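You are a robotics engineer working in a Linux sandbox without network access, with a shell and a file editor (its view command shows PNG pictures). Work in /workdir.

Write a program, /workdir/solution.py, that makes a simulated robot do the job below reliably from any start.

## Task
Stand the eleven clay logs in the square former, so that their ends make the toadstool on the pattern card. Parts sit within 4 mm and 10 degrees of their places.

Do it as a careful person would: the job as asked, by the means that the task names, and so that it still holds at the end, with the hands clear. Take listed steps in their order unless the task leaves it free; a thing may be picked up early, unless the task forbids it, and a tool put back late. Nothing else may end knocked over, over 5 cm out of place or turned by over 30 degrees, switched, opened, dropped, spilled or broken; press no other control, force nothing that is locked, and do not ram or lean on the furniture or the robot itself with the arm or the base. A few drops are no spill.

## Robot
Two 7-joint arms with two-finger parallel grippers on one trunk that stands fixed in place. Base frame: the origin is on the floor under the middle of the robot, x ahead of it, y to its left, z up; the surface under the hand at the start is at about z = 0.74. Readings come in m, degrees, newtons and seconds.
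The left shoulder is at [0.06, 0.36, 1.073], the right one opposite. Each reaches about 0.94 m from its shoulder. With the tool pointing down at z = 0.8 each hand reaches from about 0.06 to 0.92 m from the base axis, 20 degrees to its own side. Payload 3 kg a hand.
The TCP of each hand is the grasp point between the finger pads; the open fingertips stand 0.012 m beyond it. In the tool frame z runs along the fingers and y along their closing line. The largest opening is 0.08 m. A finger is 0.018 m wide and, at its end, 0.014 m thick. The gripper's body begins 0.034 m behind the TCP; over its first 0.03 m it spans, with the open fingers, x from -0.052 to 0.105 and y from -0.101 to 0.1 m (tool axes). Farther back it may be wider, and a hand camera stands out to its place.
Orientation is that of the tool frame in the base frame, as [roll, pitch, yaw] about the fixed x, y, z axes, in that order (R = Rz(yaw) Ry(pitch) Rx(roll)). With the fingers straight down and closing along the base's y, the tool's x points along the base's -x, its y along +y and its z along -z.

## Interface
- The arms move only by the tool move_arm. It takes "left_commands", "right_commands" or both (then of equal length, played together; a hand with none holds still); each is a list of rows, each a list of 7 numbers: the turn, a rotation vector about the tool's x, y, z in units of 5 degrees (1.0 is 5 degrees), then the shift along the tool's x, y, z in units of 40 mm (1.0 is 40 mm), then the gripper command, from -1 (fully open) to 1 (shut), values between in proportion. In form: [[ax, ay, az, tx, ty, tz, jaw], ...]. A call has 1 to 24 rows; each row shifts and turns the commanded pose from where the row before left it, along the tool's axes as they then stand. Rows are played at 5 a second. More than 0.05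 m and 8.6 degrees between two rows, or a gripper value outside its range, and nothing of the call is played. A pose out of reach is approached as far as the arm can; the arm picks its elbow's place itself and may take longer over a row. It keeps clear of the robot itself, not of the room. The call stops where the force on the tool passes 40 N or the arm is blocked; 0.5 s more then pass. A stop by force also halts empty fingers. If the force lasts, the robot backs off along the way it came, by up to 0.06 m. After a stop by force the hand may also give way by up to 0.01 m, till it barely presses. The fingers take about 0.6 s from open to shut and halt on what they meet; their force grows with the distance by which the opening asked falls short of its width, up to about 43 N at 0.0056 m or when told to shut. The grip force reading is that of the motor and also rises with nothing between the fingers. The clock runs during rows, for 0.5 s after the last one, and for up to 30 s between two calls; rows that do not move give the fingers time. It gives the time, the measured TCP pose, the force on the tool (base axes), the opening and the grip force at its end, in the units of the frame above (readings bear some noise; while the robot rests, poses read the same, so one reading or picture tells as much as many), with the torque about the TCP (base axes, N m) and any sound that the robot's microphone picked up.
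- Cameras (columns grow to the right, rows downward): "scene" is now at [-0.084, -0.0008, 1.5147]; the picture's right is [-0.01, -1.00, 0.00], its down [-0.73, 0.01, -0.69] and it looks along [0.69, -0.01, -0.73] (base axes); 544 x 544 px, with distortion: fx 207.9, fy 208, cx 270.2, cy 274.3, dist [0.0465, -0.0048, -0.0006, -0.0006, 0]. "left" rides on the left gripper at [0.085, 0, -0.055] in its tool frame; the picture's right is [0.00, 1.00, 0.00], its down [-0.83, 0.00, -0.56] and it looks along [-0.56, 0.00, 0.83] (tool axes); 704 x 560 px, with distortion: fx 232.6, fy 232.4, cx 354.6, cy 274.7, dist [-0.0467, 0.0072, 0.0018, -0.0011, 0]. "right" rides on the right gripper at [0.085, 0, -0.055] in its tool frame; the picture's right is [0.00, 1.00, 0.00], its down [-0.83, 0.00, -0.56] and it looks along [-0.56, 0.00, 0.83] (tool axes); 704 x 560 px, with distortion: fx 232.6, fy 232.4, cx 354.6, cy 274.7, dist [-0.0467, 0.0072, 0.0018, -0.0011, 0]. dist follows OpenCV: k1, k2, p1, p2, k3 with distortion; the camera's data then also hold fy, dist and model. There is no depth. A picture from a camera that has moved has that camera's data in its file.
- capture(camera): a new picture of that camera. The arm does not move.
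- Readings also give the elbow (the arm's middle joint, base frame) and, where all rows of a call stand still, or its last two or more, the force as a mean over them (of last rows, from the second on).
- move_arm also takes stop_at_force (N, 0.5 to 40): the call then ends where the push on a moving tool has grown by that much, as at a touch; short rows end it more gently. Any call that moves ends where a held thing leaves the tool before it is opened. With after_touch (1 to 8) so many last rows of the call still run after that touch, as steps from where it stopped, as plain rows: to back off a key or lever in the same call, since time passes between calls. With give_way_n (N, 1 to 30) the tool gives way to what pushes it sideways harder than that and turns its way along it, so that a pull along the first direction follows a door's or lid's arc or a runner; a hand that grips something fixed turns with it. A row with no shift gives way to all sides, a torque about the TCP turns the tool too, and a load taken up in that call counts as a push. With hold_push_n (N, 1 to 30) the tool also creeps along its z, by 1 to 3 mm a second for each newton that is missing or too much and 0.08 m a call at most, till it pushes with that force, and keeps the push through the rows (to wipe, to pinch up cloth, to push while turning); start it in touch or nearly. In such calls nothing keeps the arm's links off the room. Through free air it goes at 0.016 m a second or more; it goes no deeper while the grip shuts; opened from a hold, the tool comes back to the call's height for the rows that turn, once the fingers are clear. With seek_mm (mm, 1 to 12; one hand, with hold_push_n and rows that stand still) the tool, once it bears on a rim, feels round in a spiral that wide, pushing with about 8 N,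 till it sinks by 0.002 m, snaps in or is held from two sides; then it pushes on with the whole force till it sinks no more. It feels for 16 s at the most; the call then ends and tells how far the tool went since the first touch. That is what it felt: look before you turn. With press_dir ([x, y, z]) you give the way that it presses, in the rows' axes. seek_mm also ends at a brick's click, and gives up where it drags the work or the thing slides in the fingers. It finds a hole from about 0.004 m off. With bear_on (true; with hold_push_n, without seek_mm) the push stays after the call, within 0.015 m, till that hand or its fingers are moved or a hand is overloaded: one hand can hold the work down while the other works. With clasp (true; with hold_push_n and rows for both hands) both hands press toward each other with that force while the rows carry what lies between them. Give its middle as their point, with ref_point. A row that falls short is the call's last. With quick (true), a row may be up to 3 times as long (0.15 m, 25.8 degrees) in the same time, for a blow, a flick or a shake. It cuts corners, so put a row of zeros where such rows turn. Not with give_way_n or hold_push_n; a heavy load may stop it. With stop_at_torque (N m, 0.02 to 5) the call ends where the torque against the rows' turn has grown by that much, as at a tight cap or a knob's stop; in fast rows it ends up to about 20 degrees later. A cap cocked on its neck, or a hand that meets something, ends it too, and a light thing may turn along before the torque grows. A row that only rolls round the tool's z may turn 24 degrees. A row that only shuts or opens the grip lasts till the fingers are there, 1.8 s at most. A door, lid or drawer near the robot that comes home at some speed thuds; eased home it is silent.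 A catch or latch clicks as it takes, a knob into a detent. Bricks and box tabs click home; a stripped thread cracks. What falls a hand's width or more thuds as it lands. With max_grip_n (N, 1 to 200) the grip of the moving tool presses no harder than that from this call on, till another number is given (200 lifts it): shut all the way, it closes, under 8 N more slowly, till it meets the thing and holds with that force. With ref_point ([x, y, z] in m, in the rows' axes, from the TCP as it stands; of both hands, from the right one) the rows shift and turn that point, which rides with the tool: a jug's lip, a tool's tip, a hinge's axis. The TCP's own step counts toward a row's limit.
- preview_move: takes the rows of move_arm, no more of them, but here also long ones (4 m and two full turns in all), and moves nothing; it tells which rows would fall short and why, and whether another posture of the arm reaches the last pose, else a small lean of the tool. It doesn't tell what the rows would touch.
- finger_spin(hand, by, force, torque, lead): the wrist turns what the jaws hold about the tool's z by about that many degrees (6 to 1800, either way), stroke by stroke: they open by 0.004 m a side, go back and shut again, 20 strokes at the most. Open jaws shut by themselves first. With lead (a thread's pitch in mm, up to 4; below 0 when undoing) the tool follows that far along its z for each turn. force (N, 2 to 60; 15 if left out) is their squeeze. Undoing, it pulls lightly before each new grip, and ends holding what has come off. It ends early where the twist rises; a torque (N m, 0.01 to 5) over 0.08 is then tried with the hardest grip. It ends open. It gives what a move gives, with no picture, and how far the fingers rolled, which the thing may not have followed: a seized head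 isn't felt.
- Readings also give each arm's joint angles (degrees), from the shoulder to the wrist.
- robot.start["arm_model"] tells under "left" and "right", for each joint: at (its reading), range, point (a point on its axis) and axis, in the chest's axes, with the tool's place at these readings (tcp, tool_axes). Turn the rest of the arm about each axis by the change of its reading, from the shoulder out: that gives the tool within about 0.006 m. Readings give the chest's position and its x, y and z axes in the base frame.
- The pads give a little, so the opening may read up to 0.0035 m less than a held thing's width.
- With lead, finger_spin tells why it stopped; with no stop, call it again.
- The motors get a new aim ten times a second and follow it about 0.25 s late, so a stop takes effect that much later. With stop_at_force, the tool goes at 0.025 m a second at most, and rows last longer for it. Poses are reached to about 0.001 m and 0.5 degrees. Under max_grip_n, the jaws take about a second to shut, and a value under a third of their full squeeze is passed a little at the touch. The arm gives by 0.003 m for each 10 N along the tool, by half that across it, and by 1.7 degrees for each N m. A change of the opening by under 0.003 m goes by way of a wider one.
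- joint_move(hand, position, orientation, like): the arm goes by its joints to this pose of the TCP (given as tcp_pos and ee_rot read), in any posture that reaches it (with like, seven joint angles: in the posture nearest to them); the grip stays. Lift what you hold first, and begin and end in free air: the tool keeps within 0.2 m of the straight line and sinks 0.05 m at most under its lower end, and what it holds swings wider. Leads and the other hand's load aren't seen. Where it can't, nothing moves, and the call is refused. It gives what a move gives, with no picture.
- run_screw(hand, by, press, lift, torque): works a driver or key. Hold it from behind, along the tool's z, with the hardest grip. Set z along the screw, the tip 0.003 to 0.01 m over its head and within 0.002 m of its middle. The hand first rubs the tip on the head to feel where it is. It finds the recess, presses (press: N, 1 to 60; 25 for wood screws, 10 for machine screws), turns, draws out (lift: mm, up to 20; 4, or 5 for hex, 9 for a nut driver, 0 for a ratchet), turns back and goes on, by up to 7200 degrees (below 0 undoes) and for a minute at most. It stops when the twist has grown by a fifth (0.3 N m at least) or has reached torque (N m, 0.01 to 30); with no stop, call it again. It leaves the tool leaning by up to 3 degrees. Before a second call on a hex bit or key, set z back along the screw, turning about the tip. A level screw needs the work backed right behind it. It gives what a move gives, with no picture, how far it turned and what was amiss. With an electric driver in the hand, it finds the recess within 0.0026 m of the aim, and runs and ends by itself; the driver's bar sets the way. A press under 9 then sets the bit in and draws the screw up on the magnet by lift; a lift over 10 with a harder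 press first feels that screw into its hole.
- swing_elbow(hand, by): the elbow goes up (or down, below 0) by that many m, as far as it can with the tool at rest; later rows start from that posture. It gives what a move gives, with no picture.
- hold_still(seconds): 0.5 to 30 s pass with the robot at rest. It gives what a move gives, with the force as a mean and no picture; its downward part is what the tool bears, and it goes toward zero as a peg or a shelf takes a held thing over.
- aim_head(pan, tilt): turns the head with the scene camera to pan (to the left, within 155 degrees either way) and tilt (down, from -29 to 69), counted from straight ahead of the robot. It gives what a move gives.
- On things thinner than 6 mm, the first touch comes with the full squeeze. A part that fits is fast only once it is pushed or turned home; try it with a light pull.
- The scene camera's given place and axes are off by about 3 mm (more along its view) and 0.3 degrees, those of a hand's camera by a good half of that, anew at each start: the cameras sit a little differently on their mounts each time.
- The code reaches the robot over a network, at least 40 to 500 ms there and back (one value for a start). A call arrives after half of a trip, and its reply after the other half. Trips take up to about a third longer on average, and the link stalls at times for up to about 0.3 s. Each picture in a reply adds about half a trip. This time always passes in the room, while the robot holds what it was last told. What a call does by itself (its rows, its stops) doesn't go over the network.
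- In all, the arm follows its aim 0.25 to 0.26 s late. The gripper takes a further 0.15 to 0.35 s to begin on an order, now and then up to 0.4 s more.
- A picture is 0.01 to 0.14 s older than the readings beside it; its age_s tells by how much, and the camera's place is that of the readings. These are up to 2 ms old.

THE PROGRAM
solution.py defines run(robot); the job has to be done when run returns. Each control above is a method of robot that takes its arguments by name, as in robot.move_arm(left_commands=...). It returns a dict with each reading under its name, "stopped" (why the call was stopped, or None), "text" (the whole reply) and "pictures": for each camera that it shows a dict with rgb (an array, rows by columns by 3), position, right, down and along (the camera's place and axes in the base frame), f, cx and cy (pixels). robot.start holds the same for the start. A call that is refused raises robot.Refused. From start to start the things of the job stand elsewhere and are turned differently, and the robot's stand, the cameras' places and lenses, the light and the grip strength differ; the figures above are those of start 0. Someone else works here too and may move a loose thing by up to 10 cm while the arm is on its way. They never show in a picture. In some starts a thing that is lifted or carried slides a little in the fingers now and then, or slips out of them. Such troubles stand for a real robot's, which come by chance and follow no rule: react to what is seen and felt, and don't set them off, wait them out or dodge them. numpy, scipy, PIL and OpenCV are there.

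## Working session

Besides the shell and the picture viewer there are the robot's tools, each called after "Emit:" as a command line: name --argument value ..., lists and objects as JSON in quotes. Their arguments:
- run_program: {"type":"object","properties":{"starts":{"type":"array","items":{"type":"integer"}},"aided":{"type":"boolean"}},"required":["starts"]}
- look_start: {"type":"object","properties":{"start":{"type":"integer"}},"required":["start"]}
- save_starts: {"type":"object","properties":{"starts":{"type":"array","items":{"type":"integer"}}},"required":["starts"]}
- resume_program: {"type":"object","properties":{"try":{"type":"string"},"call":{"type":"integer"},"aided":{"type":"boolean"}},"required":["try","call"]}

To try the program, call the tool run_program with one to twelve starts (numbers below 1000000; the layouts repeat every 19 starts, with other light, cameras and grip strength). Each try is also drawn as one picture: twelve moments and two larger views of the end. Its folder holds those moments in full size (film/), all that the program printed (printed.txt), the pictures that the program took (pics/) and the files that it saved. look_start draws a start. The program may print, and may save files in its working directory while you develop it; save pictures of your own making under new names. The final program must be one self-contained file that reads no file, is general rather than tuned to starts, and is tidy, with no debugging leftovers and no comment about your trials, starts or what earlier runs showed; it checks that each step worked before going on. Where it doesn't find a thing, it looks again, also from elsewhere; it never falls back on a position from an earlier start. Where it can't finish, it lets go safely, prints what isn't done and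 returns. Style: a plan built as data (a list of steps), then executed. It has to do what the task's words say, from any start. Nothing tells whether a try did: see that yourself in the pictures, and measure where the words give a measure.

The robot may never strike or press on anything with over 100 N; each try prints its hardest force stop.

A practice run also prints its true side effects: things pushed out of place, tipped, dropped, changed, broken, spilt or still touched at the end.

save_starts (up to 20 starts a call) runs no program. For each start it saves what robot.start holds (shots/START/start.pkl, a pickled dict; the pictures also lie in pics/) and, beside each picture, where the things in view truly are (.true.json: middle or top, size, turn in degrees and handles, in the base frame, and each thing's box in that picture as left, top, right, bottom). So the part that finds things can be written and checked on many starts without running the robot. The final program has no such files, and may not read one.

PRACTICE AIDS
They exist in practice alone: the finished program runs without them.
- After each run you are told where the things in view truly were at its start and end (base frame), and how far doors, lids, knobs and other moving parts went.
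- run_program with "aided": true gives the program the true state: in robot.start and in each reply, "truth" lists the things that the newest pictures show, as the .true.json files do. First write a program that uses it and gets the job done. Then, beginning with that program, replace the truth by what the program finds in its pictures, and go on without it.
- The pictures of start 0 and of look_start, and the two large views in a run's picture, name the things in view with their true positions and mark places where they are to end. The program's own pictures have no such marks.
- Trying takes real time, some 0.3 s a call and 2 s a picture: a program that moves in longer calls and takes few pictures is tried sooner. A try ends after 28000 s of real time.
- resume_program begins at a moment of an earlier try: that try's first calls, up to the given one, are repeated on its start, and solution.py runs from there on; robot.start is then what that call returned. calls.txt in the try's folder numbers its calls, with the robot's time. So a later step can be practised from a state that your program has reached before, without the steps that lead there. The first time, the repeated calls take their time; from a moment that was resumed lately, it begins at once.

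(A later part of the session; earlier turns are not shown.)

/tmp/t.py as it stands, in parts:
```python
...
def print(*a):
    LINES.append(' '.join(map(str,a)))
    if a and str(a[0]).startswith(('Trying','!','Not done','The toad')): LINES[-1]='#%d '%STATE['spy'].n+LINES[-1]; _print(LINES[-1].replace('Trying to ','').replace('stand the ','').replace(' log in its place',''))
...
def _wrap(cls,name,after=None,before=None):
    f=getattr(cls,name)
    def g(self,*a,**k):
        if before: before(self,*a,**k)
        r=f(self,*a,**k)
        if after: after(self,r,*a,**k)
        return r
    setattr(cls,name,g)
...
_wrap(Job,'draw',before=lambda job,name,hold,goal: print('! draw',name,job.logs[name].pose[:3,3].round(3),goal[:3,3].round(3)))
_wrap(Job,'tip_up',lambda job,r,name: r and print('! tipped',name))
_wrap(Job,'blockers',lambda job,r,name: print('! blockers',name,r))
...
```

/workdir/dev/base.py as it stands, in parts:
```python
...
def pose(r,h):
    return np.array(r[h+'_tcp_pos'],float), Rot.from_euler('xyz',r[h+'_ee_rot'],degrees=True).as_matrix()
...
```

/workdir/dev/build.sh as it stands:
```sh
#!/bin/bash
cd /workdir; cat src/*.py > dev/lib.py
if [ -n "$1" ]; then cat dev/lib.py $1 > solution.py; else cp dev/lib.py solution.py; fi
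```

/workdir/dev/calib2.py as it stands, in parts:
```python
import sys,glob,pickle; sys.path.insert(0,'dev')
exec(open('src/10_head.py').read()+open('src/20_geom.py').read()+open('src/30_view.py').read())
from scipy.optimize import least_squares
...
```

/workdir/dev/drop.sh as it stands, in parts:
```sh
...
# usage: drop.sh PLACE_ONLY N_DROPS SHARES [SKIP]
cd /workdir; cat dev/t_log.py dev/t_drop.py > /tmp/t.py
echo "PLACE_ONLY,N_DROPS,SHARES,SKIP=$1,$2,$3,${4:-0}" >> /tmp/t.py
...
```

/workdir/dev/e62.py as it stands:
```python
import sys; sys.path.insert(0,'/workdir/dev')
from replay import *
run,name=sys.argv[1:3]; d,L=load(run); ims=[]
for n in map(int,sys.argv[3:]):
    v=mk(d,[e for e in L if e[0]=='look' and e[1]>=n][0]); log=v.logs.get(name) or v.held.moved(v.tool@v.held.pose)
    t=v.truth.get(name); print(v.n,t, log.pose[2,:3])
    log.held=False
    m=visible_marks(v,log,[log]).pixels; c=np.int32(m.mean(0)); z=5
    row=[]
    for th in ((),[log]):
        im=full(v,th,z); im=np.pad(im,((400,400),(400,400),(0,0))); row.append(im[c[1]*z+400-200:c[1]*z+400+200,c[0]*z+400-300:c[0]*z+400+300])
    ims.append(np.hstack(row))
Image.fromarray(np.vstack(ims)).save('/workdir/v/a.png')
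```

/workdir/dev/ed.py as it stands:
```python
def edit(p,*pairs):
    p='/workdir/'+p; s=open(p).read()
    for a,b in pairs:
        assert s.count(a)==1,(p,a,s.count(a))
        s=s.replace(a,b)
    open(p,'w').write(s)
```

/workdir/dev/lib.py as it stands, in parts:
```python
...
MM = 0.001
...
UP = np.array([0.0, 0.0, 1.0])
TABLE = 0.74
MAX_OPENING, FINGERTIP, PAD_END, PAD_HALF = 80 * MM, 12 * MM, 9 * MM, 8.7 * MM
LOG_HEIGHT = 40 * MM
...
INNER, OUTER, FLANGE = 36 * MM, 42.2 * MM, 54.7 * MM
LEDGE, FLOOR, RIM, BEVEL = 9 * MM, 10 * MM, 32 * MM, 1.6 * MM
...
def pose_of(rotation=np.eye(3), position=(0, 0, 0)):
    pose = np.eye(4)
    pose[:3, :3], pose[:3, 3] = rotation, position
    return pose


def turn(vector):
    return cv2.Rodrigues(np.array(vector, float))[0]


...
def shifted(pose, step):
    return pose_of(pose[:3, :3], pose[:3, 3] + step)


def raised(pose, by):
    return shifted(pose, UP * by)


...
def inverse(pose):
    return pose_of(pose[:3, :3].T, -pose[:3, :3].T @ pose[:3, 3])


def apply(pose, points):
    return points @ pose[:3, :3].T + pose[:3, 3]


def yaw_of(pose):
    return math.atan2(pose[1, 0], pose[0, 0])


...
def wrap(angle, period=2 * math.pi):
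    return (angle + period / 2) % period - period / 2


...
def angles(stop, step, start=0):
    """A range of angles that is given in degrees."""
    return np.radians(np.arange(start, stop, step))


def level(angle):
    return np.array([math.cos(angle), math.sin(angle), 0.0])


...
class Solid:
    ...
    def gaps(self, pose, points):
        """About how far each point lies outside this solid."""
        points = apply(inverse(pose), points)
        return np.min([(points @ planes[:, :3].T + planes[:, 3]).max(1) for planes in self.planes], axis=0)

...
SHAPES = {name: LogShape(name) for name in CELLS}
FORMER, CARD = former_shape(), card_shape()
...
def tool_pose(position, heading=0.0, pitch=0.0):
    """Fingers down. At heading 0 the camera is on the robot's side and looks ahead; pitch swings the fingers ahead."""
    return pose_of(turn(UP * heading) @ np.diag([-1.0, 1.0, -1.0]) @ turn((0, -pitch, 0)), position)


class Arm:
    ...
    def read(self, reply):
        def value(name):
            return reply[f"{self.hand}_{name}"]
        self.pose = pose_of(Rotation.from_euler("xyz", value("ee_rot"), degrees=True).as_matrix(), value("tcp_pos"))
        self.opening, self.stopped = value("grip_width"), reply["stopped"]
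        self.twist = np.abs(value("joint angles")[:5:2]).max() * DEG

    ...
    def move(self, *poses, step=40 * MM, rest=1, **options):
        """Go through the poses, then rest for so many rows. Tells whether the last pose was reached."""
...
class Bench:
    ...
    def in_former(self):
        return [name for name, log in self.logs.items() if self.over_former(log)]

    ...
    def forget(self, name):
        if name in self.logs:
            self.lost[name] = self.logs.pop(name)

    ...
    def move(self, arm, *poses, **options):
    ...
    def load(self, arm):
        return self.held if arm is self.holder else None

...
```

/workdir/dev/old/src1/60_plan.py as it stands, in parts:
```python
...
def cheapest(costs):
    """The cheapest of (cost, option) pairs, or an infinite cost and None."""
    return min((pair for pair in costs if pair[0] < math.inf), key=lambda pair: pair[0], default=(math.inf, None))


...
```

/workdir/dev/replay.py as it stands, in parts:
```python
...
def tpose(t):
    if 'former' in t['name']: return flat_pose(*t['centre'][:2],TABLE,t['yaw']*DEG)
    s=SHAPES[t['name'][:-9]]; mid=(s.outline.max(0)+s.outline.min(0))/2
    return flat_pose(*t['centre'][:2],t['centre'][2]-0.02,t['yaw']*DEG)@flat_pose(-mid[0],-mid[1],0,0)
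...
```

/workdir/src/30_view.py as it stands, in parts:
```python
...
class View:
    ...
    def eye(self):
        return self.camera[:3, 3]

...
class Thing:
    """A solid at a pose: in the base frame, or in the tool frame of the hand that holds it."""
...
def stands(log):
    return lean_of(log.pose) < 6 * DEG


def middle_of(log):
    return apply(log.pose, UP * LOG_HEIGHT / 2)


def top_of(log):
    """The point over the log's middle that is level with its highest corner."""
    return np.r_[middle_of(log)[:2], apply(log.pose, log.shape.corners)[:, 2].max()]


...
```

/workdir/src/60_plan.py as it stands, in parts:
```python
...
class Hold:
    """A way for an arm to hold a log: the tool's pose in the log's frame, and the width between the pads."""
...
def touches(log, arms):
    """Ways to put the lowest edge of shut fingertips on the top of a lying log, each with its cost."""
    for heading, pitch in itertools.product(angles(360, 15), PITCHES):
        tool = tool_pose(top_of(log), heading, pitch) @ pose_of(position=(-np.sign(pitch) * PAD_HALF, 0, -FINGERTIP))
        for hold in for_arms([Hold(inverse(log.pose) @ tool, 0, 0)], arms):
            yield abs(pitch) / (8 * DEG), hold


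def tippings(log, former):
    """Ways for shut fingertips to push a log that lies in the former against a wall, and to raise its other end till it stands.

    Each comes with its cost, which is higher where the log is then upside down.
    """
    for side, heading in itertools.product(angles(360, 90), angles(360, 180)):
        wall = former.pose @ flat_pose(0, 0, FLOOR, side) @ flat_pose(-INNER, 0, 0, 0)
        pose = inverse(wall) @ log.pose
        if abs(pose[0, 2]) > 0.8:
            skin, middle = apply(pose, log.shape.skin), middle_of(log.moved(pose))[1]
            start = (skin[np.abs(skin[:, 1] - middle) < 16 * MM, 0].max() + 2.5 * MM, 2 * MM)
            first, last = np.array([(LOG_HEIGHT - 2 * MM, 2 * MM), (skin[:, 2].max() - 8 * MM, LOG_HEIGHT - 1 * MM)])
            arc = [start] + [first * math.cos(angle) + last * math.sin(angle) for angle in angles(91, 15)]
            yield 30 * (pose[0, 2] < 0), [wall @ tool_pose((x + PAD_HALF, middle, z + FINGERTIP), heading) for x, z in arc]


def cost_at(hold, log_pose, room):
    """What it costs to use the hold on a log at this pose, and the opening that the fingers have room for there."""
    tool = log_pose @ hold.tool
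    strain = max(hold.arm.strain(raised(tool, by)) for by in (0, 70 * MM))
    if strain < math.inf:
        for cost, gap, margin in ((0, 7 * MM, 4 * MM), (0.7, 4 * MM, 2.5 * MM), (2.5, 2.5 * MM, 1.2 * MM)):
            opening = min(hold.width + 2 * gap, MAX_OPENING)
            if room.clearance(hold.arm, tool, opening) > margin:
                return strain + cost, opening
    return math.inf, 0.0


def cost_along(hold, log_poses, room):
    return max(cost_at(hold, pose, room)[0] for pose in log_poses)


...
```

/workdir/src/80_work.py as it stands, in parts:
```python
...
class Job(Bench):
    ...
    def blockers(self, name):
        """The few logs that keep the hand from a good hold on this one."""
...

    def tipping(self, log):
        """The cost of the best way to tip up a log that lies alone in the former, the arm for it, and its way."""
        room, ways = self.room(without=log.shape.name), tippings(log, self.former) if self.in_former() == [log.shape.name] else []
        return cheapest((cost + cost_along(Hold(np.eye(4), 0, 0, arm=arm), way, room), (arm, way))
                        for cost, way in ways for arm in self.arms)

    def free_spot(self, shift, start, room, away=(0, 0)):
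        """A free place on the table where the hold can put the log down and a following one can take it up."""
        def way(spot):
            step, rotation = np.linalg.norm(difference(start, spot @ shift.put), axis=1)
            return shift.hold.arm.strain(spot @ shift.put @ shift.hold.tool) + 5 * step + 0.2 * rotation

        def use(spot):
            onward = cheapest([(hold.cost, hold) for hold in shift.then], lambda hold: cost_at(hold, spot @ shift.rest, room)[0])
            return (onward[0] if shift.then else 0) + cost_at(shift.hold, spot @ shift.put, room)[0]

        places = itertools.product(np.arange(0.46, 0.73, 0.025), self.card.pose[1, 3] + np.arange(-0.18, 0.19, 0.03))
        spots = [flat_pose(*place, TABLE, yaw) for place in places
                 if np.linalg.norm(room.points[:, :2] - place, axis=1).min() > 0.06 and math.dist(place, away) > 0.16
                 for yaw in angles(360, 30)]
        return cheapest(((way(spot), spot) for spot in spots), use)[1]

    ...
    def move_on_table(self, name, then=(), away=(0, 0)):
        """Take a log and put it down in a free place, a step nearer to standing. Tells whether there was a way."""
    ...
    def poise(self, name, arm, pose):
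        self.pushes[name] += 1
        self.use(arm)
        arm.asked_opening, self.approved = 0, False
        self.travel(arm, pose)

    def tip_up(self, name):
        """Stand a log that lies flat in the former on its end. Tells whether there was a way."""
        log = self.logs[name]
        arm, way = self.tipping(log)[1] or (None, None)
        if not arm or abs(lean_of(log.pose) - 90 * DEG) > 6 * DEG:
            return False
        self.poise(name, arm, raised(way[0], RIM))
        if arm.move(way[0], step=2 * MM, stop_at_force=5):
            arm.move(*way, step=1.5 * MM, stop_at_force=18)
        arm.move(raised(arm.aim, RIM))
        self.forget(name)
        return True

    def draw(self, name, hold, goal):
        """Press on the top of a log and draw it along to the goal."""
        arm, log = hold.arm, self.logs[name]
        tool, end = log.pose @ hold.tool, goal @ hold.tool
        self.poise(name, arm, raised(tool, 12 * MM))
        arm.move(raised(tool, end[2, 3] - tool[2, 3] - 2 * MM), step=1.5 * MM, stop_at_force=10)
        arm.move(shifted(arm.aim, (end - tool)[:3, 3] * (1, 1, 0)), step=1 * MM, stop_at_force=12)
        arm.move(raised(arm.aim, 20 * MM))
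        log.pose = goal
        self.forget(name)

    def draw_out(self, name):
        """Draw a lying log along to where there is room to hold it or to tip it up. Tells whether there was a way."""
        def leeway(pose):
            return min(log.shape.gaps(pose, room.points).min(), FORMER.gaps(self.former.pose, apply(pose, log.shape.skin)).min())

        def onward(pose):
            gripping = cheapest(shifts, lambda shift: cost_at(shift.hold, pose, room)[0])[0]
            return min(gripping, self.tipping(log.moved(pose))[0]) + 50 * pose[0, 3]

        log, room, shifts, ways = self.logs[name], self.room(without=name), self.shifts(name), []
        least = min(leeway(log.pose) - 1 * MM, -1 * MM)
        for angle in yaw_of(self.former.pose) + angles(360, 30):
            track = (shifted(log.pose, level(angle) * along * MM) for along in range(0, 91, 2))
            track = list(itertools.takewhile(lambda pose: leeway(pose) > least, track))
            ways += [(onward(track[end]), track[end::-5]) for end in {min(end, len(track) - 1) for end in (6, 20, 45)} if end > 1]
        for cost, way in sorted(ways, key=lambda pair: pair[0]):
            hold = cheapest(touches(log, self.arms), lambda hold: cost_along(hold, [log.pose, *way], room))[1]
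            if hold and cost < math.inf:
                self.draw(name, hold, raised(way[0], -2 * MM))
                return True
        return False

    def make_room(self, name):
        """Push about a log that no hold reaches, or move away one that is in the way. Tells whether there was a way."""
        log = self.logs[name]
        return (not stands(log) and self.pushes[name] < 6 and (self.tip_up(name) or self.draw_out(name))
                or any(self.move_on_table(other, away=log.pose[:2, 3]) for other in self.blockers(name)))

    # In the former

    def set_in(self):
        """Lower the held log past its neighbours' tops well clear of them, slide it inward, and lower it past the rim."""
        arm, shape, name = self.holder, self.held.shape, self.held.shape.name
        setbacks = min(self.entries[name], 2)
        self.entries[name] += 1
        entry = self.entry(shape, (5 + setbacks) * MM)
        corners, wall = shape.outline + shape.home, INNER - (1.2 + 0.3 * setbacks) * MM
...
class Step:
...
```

View /workdir/v/a.png

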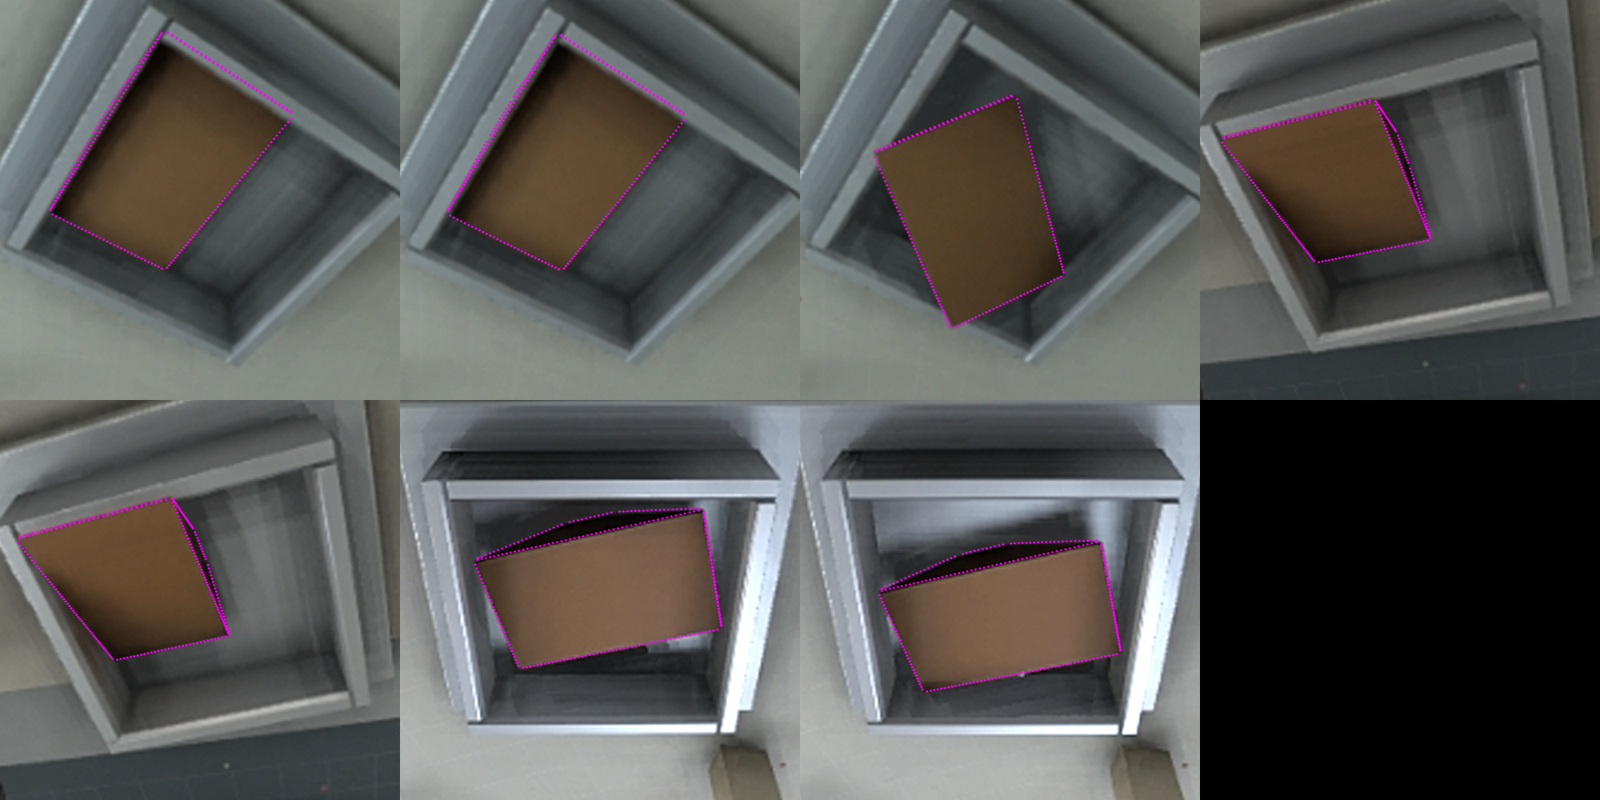

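```bash
cd /workdir; export OMP_NUM_THREADS=1; cat > /tmp/p.py <<'EOF'
import sys,re; sys.path.insert(0,'dev'); from ed import edit
edit('src/30_view.py',
('''    """The point over the log's middle that is level with its highest corner."""
    return np.r_[middle_of(log)[:2], apply(log.pose, log.shape.corners)[:, 2].max()]
''','''    """The point on the log that is straight over its middle."""
    plumb = middle_of(log) + np.outer(np.arange(0, LOG_HEIGHT, 0.5 * MM), UP)
    return plumb[(log.shape.gaps(log.pose, plumb) > 0).argmax()]
'''))
s=open('src/60_plan.py').read()
a=s.index('def tippings'); b=s.index('def cost_at(')
s=s[:a]+'''def shoves(log, former, way, arms):
    """Ways for shut fingertips on the former's floor to shove a lying log this way, against the wall: hold, start and end."""
    wall = former.pose[:3, 3] + way * INNER + UP * (FLOOR + 2 * MM + FINGERTIP)
    aside = np.cross(way, UP)
    wall += aside * ((middle_of(log) - wall) @ aside).clip(-12 * MM, 12 * MM)
    skin = apply(log.pose, log.shape.skin) - wall
    reach = (skin[np.abs(skin @ aside) < 16 * MM] @ -way).max(initial=LOG_HEIGHT)
    for heading, arm in itertools.product(math.atan2(way[1], way[0]) + angles(360, 180), arms):
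        yield Hold(np.eye(4), 0, 0, arm=arm), [tool_pose(wall - way * (PAD_HALF + back), heading)
                                               for back in (reach + 2.5 * MM, LOG_HEIGHT - 6 * MM)]


'''+s[b:]
open('src/60_plan.py','w').write(s)
s=open('src/80_work.py').read()
a=s.index('    def tipping('); b=s.index('    def free_spot(')
s=s[:a]+s[b:]
a=s.index('    def tip_up('); b=s.index('    # In the former')
s=s[:a]+'''    def draw(self, name, hold, goal):
        """Press on the top of a log and draw it along to the goal."""
        arm, log = hold.arm, self.logs[name]
        tool, end = log.pose @ hold.tool, goal @ hold.tool
        self.poise(name, arm, raised(tool, 15 * MM))
        arm.move(raised(tool, end[2, 3] - tool[2, 3] - 4 * MM), step=1.5 * MM, stop_at_force=10)
        arm.move(shifted(arm.aim, (end - tool)[:3, 3] * (1, 1, 0)), step=1.5 * MM, hold_push_n=6)
        arm.move(raised(arm.aim, RIM))
        log.pose = goal
        self.forget(name)

    def draw_lying(self, name, goal):
        """Tells whether there was a way."""
        log, room = self.logs[name], self.room(without=name)
        hold = cheapest(touches(log, self.arms), lambda hold: cost_along(hold, np.linspace(log.pose, goal, 8), room))[1]
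        if hold:
            self.draw(name, hold, goal)
        return bool(hold)

    def draw_out(self, name):
        """Draw a lying log along to where a hold has room for it. Tells whether there was a way."""
        def leeway(pose):
            return min(log.shape.gaps(pose, room.points).min(), FORMER.gaps(self.former.pose, apply(pose, log.shape.skin)).min())

        def cost(pose):
            return cheapest(shifts, lambda shift: cost_at(shift.hold, pose, room)[0])[0] + 50 * pose[0, 3]

        log, room, shifts, goals = self.logs[name], self.room(without=name), self.shifts(name), []
        least = min(leeway(log.pose), 0) - 1 * MM
        for angle in yaw_of(self.former.pose) + angles(360, 30):
            track = (shifted(log.pose, level(angle) * along * MM) for along in range(3, 91, 3))
            track = list(itertools.takewhile(lambda pose: leeway(pose) > least, track))
            goals += [(cost(goal), goal) for goal in track[3:-1:10] + track[-1:]]
        return any(self.draw_lying(name, goal) for cost, goal in sorted(goals, key=lambda pair: pair[0]) if cost < math.inf)

    def tip_up(self, name):
        """Shove a log that lies alone in the former against a wall, and raise its other end till it stands.

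        If it leans or leaves no room for that, or did not rise twice, draw it along instead. Tells whether there was a way.
        """
        log, room = self.logs[name], self.room(without=name)
        axis, again = log.pose[:3, 2], self.pushes[name] % 3 == 2
        to_foot = min((level(yaw_of(self.former.pose) + side) for side in angles(360, 90)), key=lambda way: way @ axis)
        shove = cheapest((30 * (way @ axis > 0) + cost_along(hold, poses, room), (hold.arm, way, *poses))
                         for way in (to_foot, -to_foot) for hold, poses in shoves(log, self.former, way, self.arms))[1]
        if not shove or abs(axis[2]) > 0.1 or again:
            spot = self.former.pose[:3, 3] + to_foot * (19 * MM if (axis[2] > -0.1) != again else -19 * MM)
            return self.draw_lying(name, shifted(log.pose, (spot - middle_of(log)) * (1, 1, 0)))
        arm, way, start, end = shove
        first, last = -way * (LOG_HEIGHT - 2.5 * MM), UP * (LOG_HEIGHT - 2 * MM) - way * (top_of(log)[2] - TABLE - FLOOR - 8 * MM)
        self.poise(name, arm, raised(start, RIM))
        if arm.move(start, step=2 * MM, stop_at_force=5):
            arm.move(end, step=1.5 * MM, stop_at_force=5)
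            arc = [shifted(arm.aim, way * LOG_HEIGHT + first * math.cos(angle) + last * math.sin(angle)) for angle in angles(91, 15)]
            arm.move(*arc, step=1.5 * MM, stop_at_force=18)
        arm.move(raised(arm.aim, RIM))
        self.forget(name)
        return True

    def make_room(self, name):
        """Push about a log that no hold reaches, or move away one that is in the way. Tells whether there was a way."""
        log, push = self.logs[name], self.tip_up if self.in_former() == [name] else self.draw_out
        return (not stands(log) and self.pushes[name] < 9 and push(name)
                or any(self.move_on_table(other, away=log.pose[:2, 3]) for other in self.blockers(name)))

'''+s[b:]
open('src/80_work.py','w').write(s)
edit('dev/t_log.py',("lambda job,r,name: r and print('! tipped',name)","lambda job,r,name: print('! tip_up',name,r)"))
EOF
python /tmp/p.py; cat > dev/t_out.py <<'EOF'

# stop as soon as the former holds no lying log
_mp=make_plan
def make_plan(job):
    p=_mp(job); s=p[4]
    return p[:3]+[replace(s,done=lambda: all(stands(job.logs[n]) for n in job.in_former()))]+[Step('x',lambda:True,None,1)]
_sv=Job.survey
def _survey(job):
    _sv(job)
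    for n in job.lost:
        t=STATE['T'].get(n)
        if t: job.lost[n]=Thing(SHAPES[n],pose_of(turn((0,1.5,0)),np.array(t['centre'])-(0.02,0,0)))
Job.survey=_survey
STATE['T']={}
_wrap(Arm,'look',lambda a,v: STATE['T'].update(STATE['spy'].truth))
EOF
cat dev/t_log.py dev/t_out.py > /tmp/t.py; dev/build.sh /tmp/t.py
```

```text
(no output)
```

Emit:
resume_program --try "043_start95" --call 50 --aided true

```text
start 95: the program ran to its end; ended at 400 s after 95 calls; force stops 0; side effects: none; picture: runs/044_start95/film.png
truly, at the start (base frame, m): square cane former middle [0.712, 0.007, 0.756], turned 70.0 degrees; dark green clay log middle [0.583, -0.153, 0.76], turned -179.0 degrees; light green clay log middle [0.696, -0.138, 0.76], turned -43.0 degrees; small blue clay log middle [0.821, 0.219, 0.76], turned 35.0 degrees; cream clay log middle [0.606, -0.015, 0.76], turned 57.0 degrees; large blue clay log middle [0.478, 0.032, 0.76], turned -125.0 degrees; brown clay log middle [0.636, 0.218, 0.76], turned -69.0 degrees; small red clay log middle [0.611, -0.283, 0.76], turned 115.0 degrees; large red clay log middle [0.542, 0.023, 0.76], turned -4.0 degrees; medium red clay log middle [0.756, -0.169, 0.76], turned -27.0 degrees; yellow clay log middle [0.756, 0.186, 0.76], turned 151.0 degrees; curved blue clay log middle [0.616, 0.149, 0.76], turned 79.0 degrees; blue garden seat middle [0.599, 0.36, 0.755], turned -102.0 degrees; stone well middle [0.537, 0.36, 0.75], turned -90.0 degrees; picket fence middle [0.652, 0.357, 0.755], turned -84.0 degrees; tiny purple toadstool middle [0.469, 0.362, 0.758], turned -90.0 degrees
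truly, at the end (base frame, m): square cane former middle [0.712, 0.007, 0.756], turned 70.0 degrees; dark green clay log middle [0.583, -0.153, 0.76], turned -179.0 degrees; light green clay log middle [0.696, -0.138, 0.76], turned -43.0 degrees; small blue clay log middle [0.821, 0.219, 0.76], turned 35.0 degrees; cream clay log middle [0.606, -0.015, 0.76], turned 57.0 degrees; large blue clay log middle [0.478, 0.032, 0.76], turned -125.0 degrees; brown clay log middle [0.74, -0.004, 0.77], turned -110.0 degrees; small red clay log middle [0.611, -0.283, 0.76], turned 115.0 degrees; large red clay log middle [0.542, 0.023, 0.76], turned -4.0 degrees; medium red clay log middle [0.756, -0.169, 0.76], turned -27.0 degrees; yellow clay log middle [0.756, 0.186, 0.76], turned 151.0 degrees; curved blue clay log middle [0.616, 0.149, 0.76], turned 79.0 degrees; pattern card middle [0.9, -0.057, 0.873], turned -92.0 degrees; steel baking rack middle [0.672, -0.535, 0.763], turned -90.0 degrees; baking pin middle [0.622, -0.385, 0.818], turned -90.0 degrees; baking pin middle [0.672, -0.385, 0.818], turned -90.0 degrees
#26 ! draw brown [0.685 0.011 0.757] [0.674 0.015 0.757]
#34 ! tip_up brown True
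#49 ! tip_up brown True
#57 ! draw brown [0.675 0.019 0.757] [0.709 0.008 0.757]
#63 ! tip_up brown True
#77 ! tip_up brown True
#93 ! ends brown lean 0 true tilt 0
#93 The toadstool stands in the former.
```

Emit:
resume_program --try "043_start92" --call 150 --aided true

```text
start 92: the program ran to its end; ended at 802 s after 149 calls; force stops 1, the hardest at 40 N; side effects: none; picture: runs/045_start92/film.png
truly, at the start (base frame, m): square cane former middle [0.736, -0.117, 0.756], turned -113.0 degrees; dark green clay log middle [0.846, -0.057, 0.76], turned 75.0 degrees; light green clay log middle [0.675, 0.098, 0.76], turned 133.0 degrees; small blue clay log middle [0.696, 0.031, 0.76], turned -85.0 degrees; cream clay log middle [0.739, 0.153, 0.76], turned -150.0 degrees; large blue clay log middle [0.619, -0.265, 0.76], turned -174.0 degrees; brown clay log middle [0.801, 0.029, 0.76], turned 135.0 degrees; small red clay log middle [0.532, -0.159, 0.76], turned 126.0 degrees; large red clay log middle [0.522, 0.053, 0.76], turned -8.0 degrees; medium red clay log middle [0.738, -0.292, 0.76], turned 15.0 degrees; yellow clay log middle [0.609, -0.042, 0.76], turned -21.0 degrees; curved blue clay log middle [0.739, -0.374, 0.76], turned 52.0 degrees; tiny purple toadstool middle [0.519, 0.262, 0.758], turned -90.0 degrees; stone well middle [0.587, 0.26, 0.75], turned -90.0 degrees; blue garden seat middle [0.649, 0.26, 0.755], turned -102.0 degrees; baking pin middle [0.672, -0.485, 0.818], turned -90.0 degrees
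truly, at the end (base frame, m): square cane former middle [0.735, -0.116, 0.756], turned -113.0 degrees; dark green clay log middle [0.846, -0.057, 0.76], turned 75.0 degrees; light green clay log middle [0.675, 0.098, 0.76], turned 133.0 degrees; small blue clay log middle [0.696, 0.031, 0.76], turned -85.0 degrees; cream clay log middle [0.739, 0.153, 0.76], turned -150.0 degrees; large blue clay log middle [0.619, -0.265, 0.76], turned -174.0 degrees; brown clay log middle [0.734, -0.117, 0.756], turned -65.0 degrees; small red clay log middle [0.532, -0.159, 0.76], turned 126.0 degrees; large red clay log middle [0.726, -0.018, 0.757], turned 57.0 degrees; medium red clay log middle [0.738, -0.292, 0.76], turned 15.0 degrees; yellow clay log middle [0.609, -0.042, 0.76], turned -21.0 degrees; curved blue clay log middle [0.739, -0.374, 0.76], turned 52.0 degrees; pattern card middle [0.981, -0.074, 0.873], turned -91.0 degrees; garden base middle [0.632, 0.512, 0.753], turned -90.0 degrees; tiny orange toadstool middle [0.482, 0.397, 0.758], turned -90.0 degrees; rose arch middle [0.655, 0.334, 0.768], turned -82.0 degrees
#35 ! draw brown [ 0.744 -0.112  0.756] [ 0.759 -0.091  0.756]
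#40 ! tip_up brown True
#48 ! draw brown [ 0.753 -0.108  0.757] [ 0.761 -0.091  0.757]
#52 ! tip_up brown True
#60 ! draw brown [ 0.753 -0.107  0.757] [ 0.745 -0.126  0.757]
#64 ! tip_up brown True
#72 ! draw brown [ 0.752 -0.108  0.757] [ 0.76  -0.091  0.757]
#76 ! tip_up brown True
#84 ! draw brown [ 0.753 -0.107  0.757] [ 0.761 -0.091  0.757]
#88 ! tip_up brown True
#96 ! draw brown [ 0.753 -0.107  0.757] [ 0.745 -0.126  0.757]
#100 ! tip_up brown True
#108 ! draw brown [ 0.753 -0.109  0.757] [ 0.76  -0.091  0.757]
#112 ! tip_up brown True
#123 have no log astray in the former or hemmed in: the fingers have no room at the brown log.
#123 ! draw brown [ 0.752 -0.106  0.757] [ 0.76  -0.091  0.757]
#127 ! tip_up brown True
#135 ! draw brown [ 0.753 -0.107  0.757] [ 0.745 -0.126  0.757]
#139 ! tip_up brown True
#147 ! blockers brown []
#147 have no log astray in the former or hemmed in: no grip reaches the brown log.
#147 ! blockers brown []
#147 have no log astray in the former or hemmed in: no grip reaches the brown log.
#147 ! blockers brown []
#147 have no log astray in the former or hemmed in: no grip reaches the brown log.
#147 ! blockers brown []
#147 have no log astray in the former or hemmed in: no grip reaches the brown log.
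#147 Not done: have no log astray in the former or hemmed in.
```

```bash
cd /workdir/dev; export OMP_NUM_THREADS=1; cat > e75.py <<'EOF'
from e63 import *
run,name=sys.argv[1:3]; d,L=load(run); last=None; F=None; lo,hi=(map(int,sys.argv[3:5])) if len(sys.argv)>3 else (0,9999)
for e in L:
    if e[0]=='look':
        t=e[7].get(name); f=e[7].get('square cane former')
        if f: F=tpose(f)
        if t and F is not None and t!=last and lo<=e[1]<=hi: last=t; print(e[1],'LOG',apply(inverse(F),np.array(t['centre']))*1e3,'yaw',round(wrap(t['yaw']-f['yaw'],360)) if f else '','tilt',t['tilt'],t['foot_top_z'])
    if e[0]=='move' and F is not None and e[3][2]<0.805 and lo<=e[1]<=hi: print('    ',e[1],(apply(inverse(F),np.array(e[3]))*1e3-(0,0,12)).round(1),(np.array(e[6])@F[:3,:3]).round(1),str(e[8])[:60] if e[8] else '')
EOF
python e75.py 044_start95 brown; python e75.py 045_start92 brown 0 80; python e62.py 045_start92 brown 113
```

```text
3 LOG [-0.51  7.26 16.  ] yaw -165 tilt 90 [0.75, 0.761]
     31 [ 0.4  7.1 35.1] [-0.6 -0.5  0.2] 
     32 [ 0.4  8.  21.8] [0.1 0.5 7.3] 
     33 [ 0.2 18.1 21.6] [ 0.2 -4.5  5.9] 
     34 [-0.3 20.8 48.7] [-0.2  0.3  0.7] 
36 LOG [-2.57 12.9  16.  ] yaw -174 tilt 90 [0.75, 0.761]
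     44 [ -0.6 -20.   42.8] [-0.4 -0.8  0.6] 
     45 [ -1.3 -19.8  11.3] [ 0.5  0.2 -0.5] 
     46 [ -1.6 -12.8  11.8] [0.2 0.2 0. ] stopped in row 7 (left hand): the force on the tool changed 
     47 [-1.6 -1.4 38.2] [-0.2  0.9  0.4] 
     48 [-1.2 21.2 49. ] [ 0.2 -0.5 -0.7] 
51 LOG [-1.37 15.46 16.  ] yaw -180 tilt 90 [0.75, 0.761]
     59 [-0.5 15.4 36.1] [-0.3  0.6  0. ] 
     60 [-0.6 15.  21.6] [ 1.3 -0.7  4.8] 
     61 [ -0.2 -17.8  21.6] [-0.1  8.1  7.5] 
     62 [ -0.2 -17.8  21.6] [0.8 7.2 6.4] 
     63 [ -0.7 -19.1  51.6] [ 0.2  0.2 -0.5] 
65 LOG [ -1.45 -16.49  16.  ] yaw -180 tilt 90 [0.75, 0.761]
     72 [-1.5 15.4 43.4] [-0.4  0.4 -0.7] 
     73 [-0.1 15.  12.2] [ 0.1 -0.6 -0.1] 
     74 [ 0.7 12.1 11.2] [-0.7 -0.1  0.3] stopped in row 4 (left hand): the force on the tool changed 
     75 [-0.5  1.2 42. ] [-0.9  5.2  4.6] 
     76 [  0.4 -23.   50.7] [-0.5  0.4  3.7] 
80 LOG [ -0.76 -30.07  30.  ] yaw -180 tilt 0 [0.75, 0.79]
3 LOG [ 7.73 -5.41 22.  ] yaw 48 tilt 69 [0.749, 0.775]
     36 [ 6.  -7.3 44.9] [-0.8  0.4  0.8] 
     37 [ 6.  -4.2 33.4] [-0.4 -1.   1.1] stopped in row 14 (right hand): the force on the tool change
     38 [-18.    1.6  21.7] [4.6 0.2 6.5] 
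     39 [-18.    1.6  21.7] [4.2 0.5 5.5] 
     40 [-17.2   1.4  50.6] [ 1.1  0.4 -0.5] 
42 LOG [ 0.  0. 16.] yaw 46 tilt 90 [0.75, 0.761]
     49 [-1.  -0.7 36. ] [-0.4  0.2 -0.4] 
     50 [-0.3 -1.2 21.6] [ 0.3 -1.2  0.2] stopped in row 14 (right hand): the force on the tool change
     51 [-17.7  -0.2  21.6] [ 5.4 -0.2  5.4] 
     52 [-19.9   1.1  52.2] [ 0.2 -0.   0.8] 
54 LOG [ 0.  0. 16.] yaw 47 tilt 90 [0.75, 0.761]
     61 [-1.3 -1.5 35.2] [0.6 0.1 0.5] 
     62 [-1.2 -1.  21.7] [-0.7 -0.6  0.3] stopped in row 14 (right hand): the force on the tool change
     63 [13.9 -1.3 21.5] [-5.6 -3.2  8.5] 
     64 [18.2 -1.  50. ] [ 0.2 -0.5 -0.1] 
66 LOG [ 1.31 -0.53 16.  ] yaw 48 tilt 90 [0.75, 0.761]
     73 [ 1.5  0.4 32.9] [-0.4  0.2  0.4] 
     74 [ 0.9  0.  21.6] [ 0.4 -0.1  0. ] stopped in row 14 (right hand): the force on the tool change
     75 [-18.4   1.   21.7] [ 3.9 -0.5  6.3] 
     76 [-16.8   2.4  52.9] [0.5 0.4 0.1] 
78 LOG [ 0.  0. 16.] yaw 47 tilt 90 [0.75, 0.761]Traceback (most recent call last):
  File "/workdir/dev/e62.py", line 5, in <module>
    v=mk(d,[e for e in L if e[0]=='look' and e[1]>=n][0]); log=v.logs.get(name) or v.held.moved(v.tool@v.held.pose)
                                                                                   ^^^^^^^^^^^^
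AttributeError: 'NoneType' object has no attribute 'moved'
```

View /workdir/v/a.png

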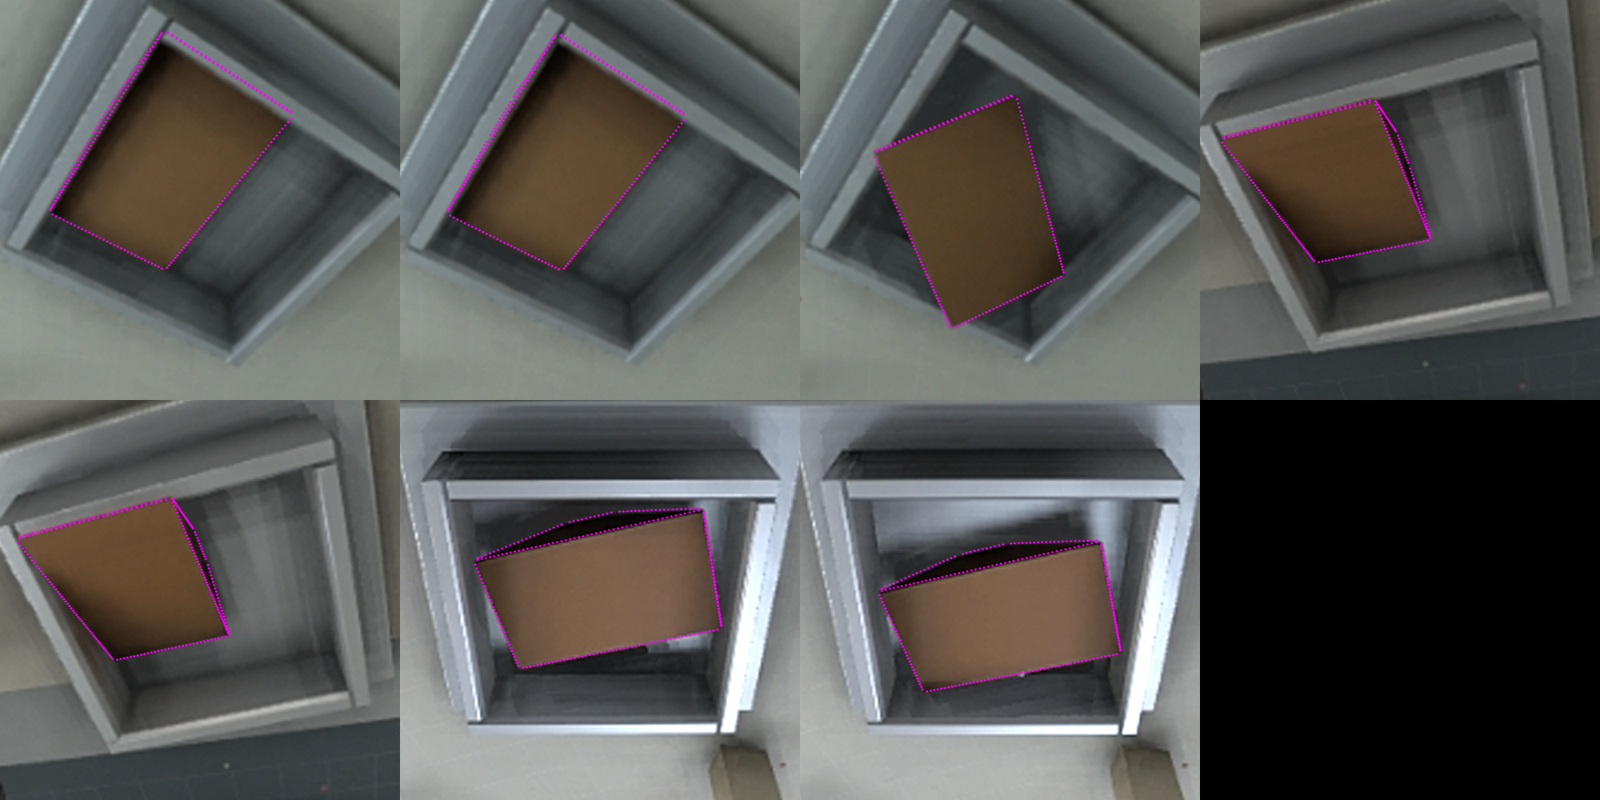

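```bash
cd /workdir; grep -v "former 0\.\|held\|preview\|blockers\|touch" runs/045_start92/log.txt | cut -c1-260 | grep -n -i "STOP\|pick\|joint\|measure brown 1"; grep -B6 -A3 "STOP.*40\|STOP.*over" runs/034_start85/log.txt | grep -v "touch" | cut -c1-300 | head -20;  python - <<'EOF'
import pickle
L=pickle.load(open('/workdir/runs/045_start92/log.pkl','rb'))
for e in L:
    if e[0]=='move' and (e[1]<6 or e[8] and 'as much as' not in e[8]): print(e[1:])
EOF
```

```text
23:   #87 STOP stopped in row 4 (right hand): the force on the tool passed its limit at 40 N (the readings are from after the stop); the commanded pose is now the measured one [0.7355, -0.1116, 0.7737] [-0.6, 0.4, 1.9] []
35:#121 pick brown right rough cost 1.5 pitch -10 roll -0 w 40.0 closing [0. 0. 1.] put lean 90 put pitch -10
36:   #123 measure brown 1 0.83 err centre [-0.7  1.1 -0.5] tilt 90 vs 90 at (13.2 14.2 6.7|85.5 -33.0 -33.0)
      former 0.68 (0.1 -0.0 -0.0|-0.0 0.0 -0.4)
#257 identify red [0.738 0.1  ] 4 True 6s large red 0.77 centre [ 0.3  0.2 -0.6] tilt 90 vs 90
   #258 preview 1 every row is in reach
#258 pick large red left rough cost 0.0 pitch 0 roll -0 w 52.6 closing [ 0.23  0.43 -0.87] put lean 90 put pitch 0
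      former 0.72 (0.9 0.3 -0.0|-0.0 0.0 -0.3)
   #260 measure large red 1 0.80 err centre [ 0.6  0.3 -0.5] tilt 90 vs 90 at (10.0 -3.2 13.3|106.5 -4.5 -95.7)
   #262 STOP stopped in row 1 (left hand): the force on the tool passed its limit at 40 N (the readings are from after the stop); the commanded pose is now the measured one [0.7432, 0.0865, 0.7947] [-0.3, 0.1, 1.1] []
   #265 forget large red back_off
#265 Trying to have no log astray in the former or hemmed in: the large red log is not as wide in the fingers as it should be.
      former 0.68 (0.1 0.2 -0.0|-0.0 0.0 -0.3)
(1, 'right', [0.5716, -0.552, 1.0201], [179.8, -0.2, 179.8], 0.0796, [-0.6, 0.4, -0.6], [-0.01, 0.04, 0.0], None, 377.5, [-8.8, 3.1, -11.9, 122.6, 0.9, 54.7, -21.0])
(2, 'left', [0.5229, 0.3305, 1.003], [179.9, -0.1, -179.9], 0.0803, [-0.3, -0.3, 0.2], [-0.02, -0.02, -0.05], None, 380.0, [0.1, -9.1, 3.5, 139.8, 0.7, 49.4, 3.2])
(4, 'left', [0.5768, 0.1906, 0.9376], [-180.0, -15.1, -139.9], 0.0803, [0.2, 0.0, 0.1], [-0.01, -0.02, -0.02], None, 382.9, [5.7, 13.8, 9.5, 120.4, 12.3, 55.4, 47.3])
(87, 'right', [0.7355, -0.1116, 0.7737], [179.9, 0.1, -120.1], 0.0, [-0.6, 0.4, 1.9], [0.01, 0.01, 0.0], 'stopped in row 4 (right hand): the force on the tool passed its limit at 40 N (the readings are from after the stop); the commanded pose is now the measured one', 628.5, [13.2, 53.9, 8.8, 81.7, -9.8, 45.2, -34.5])
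```

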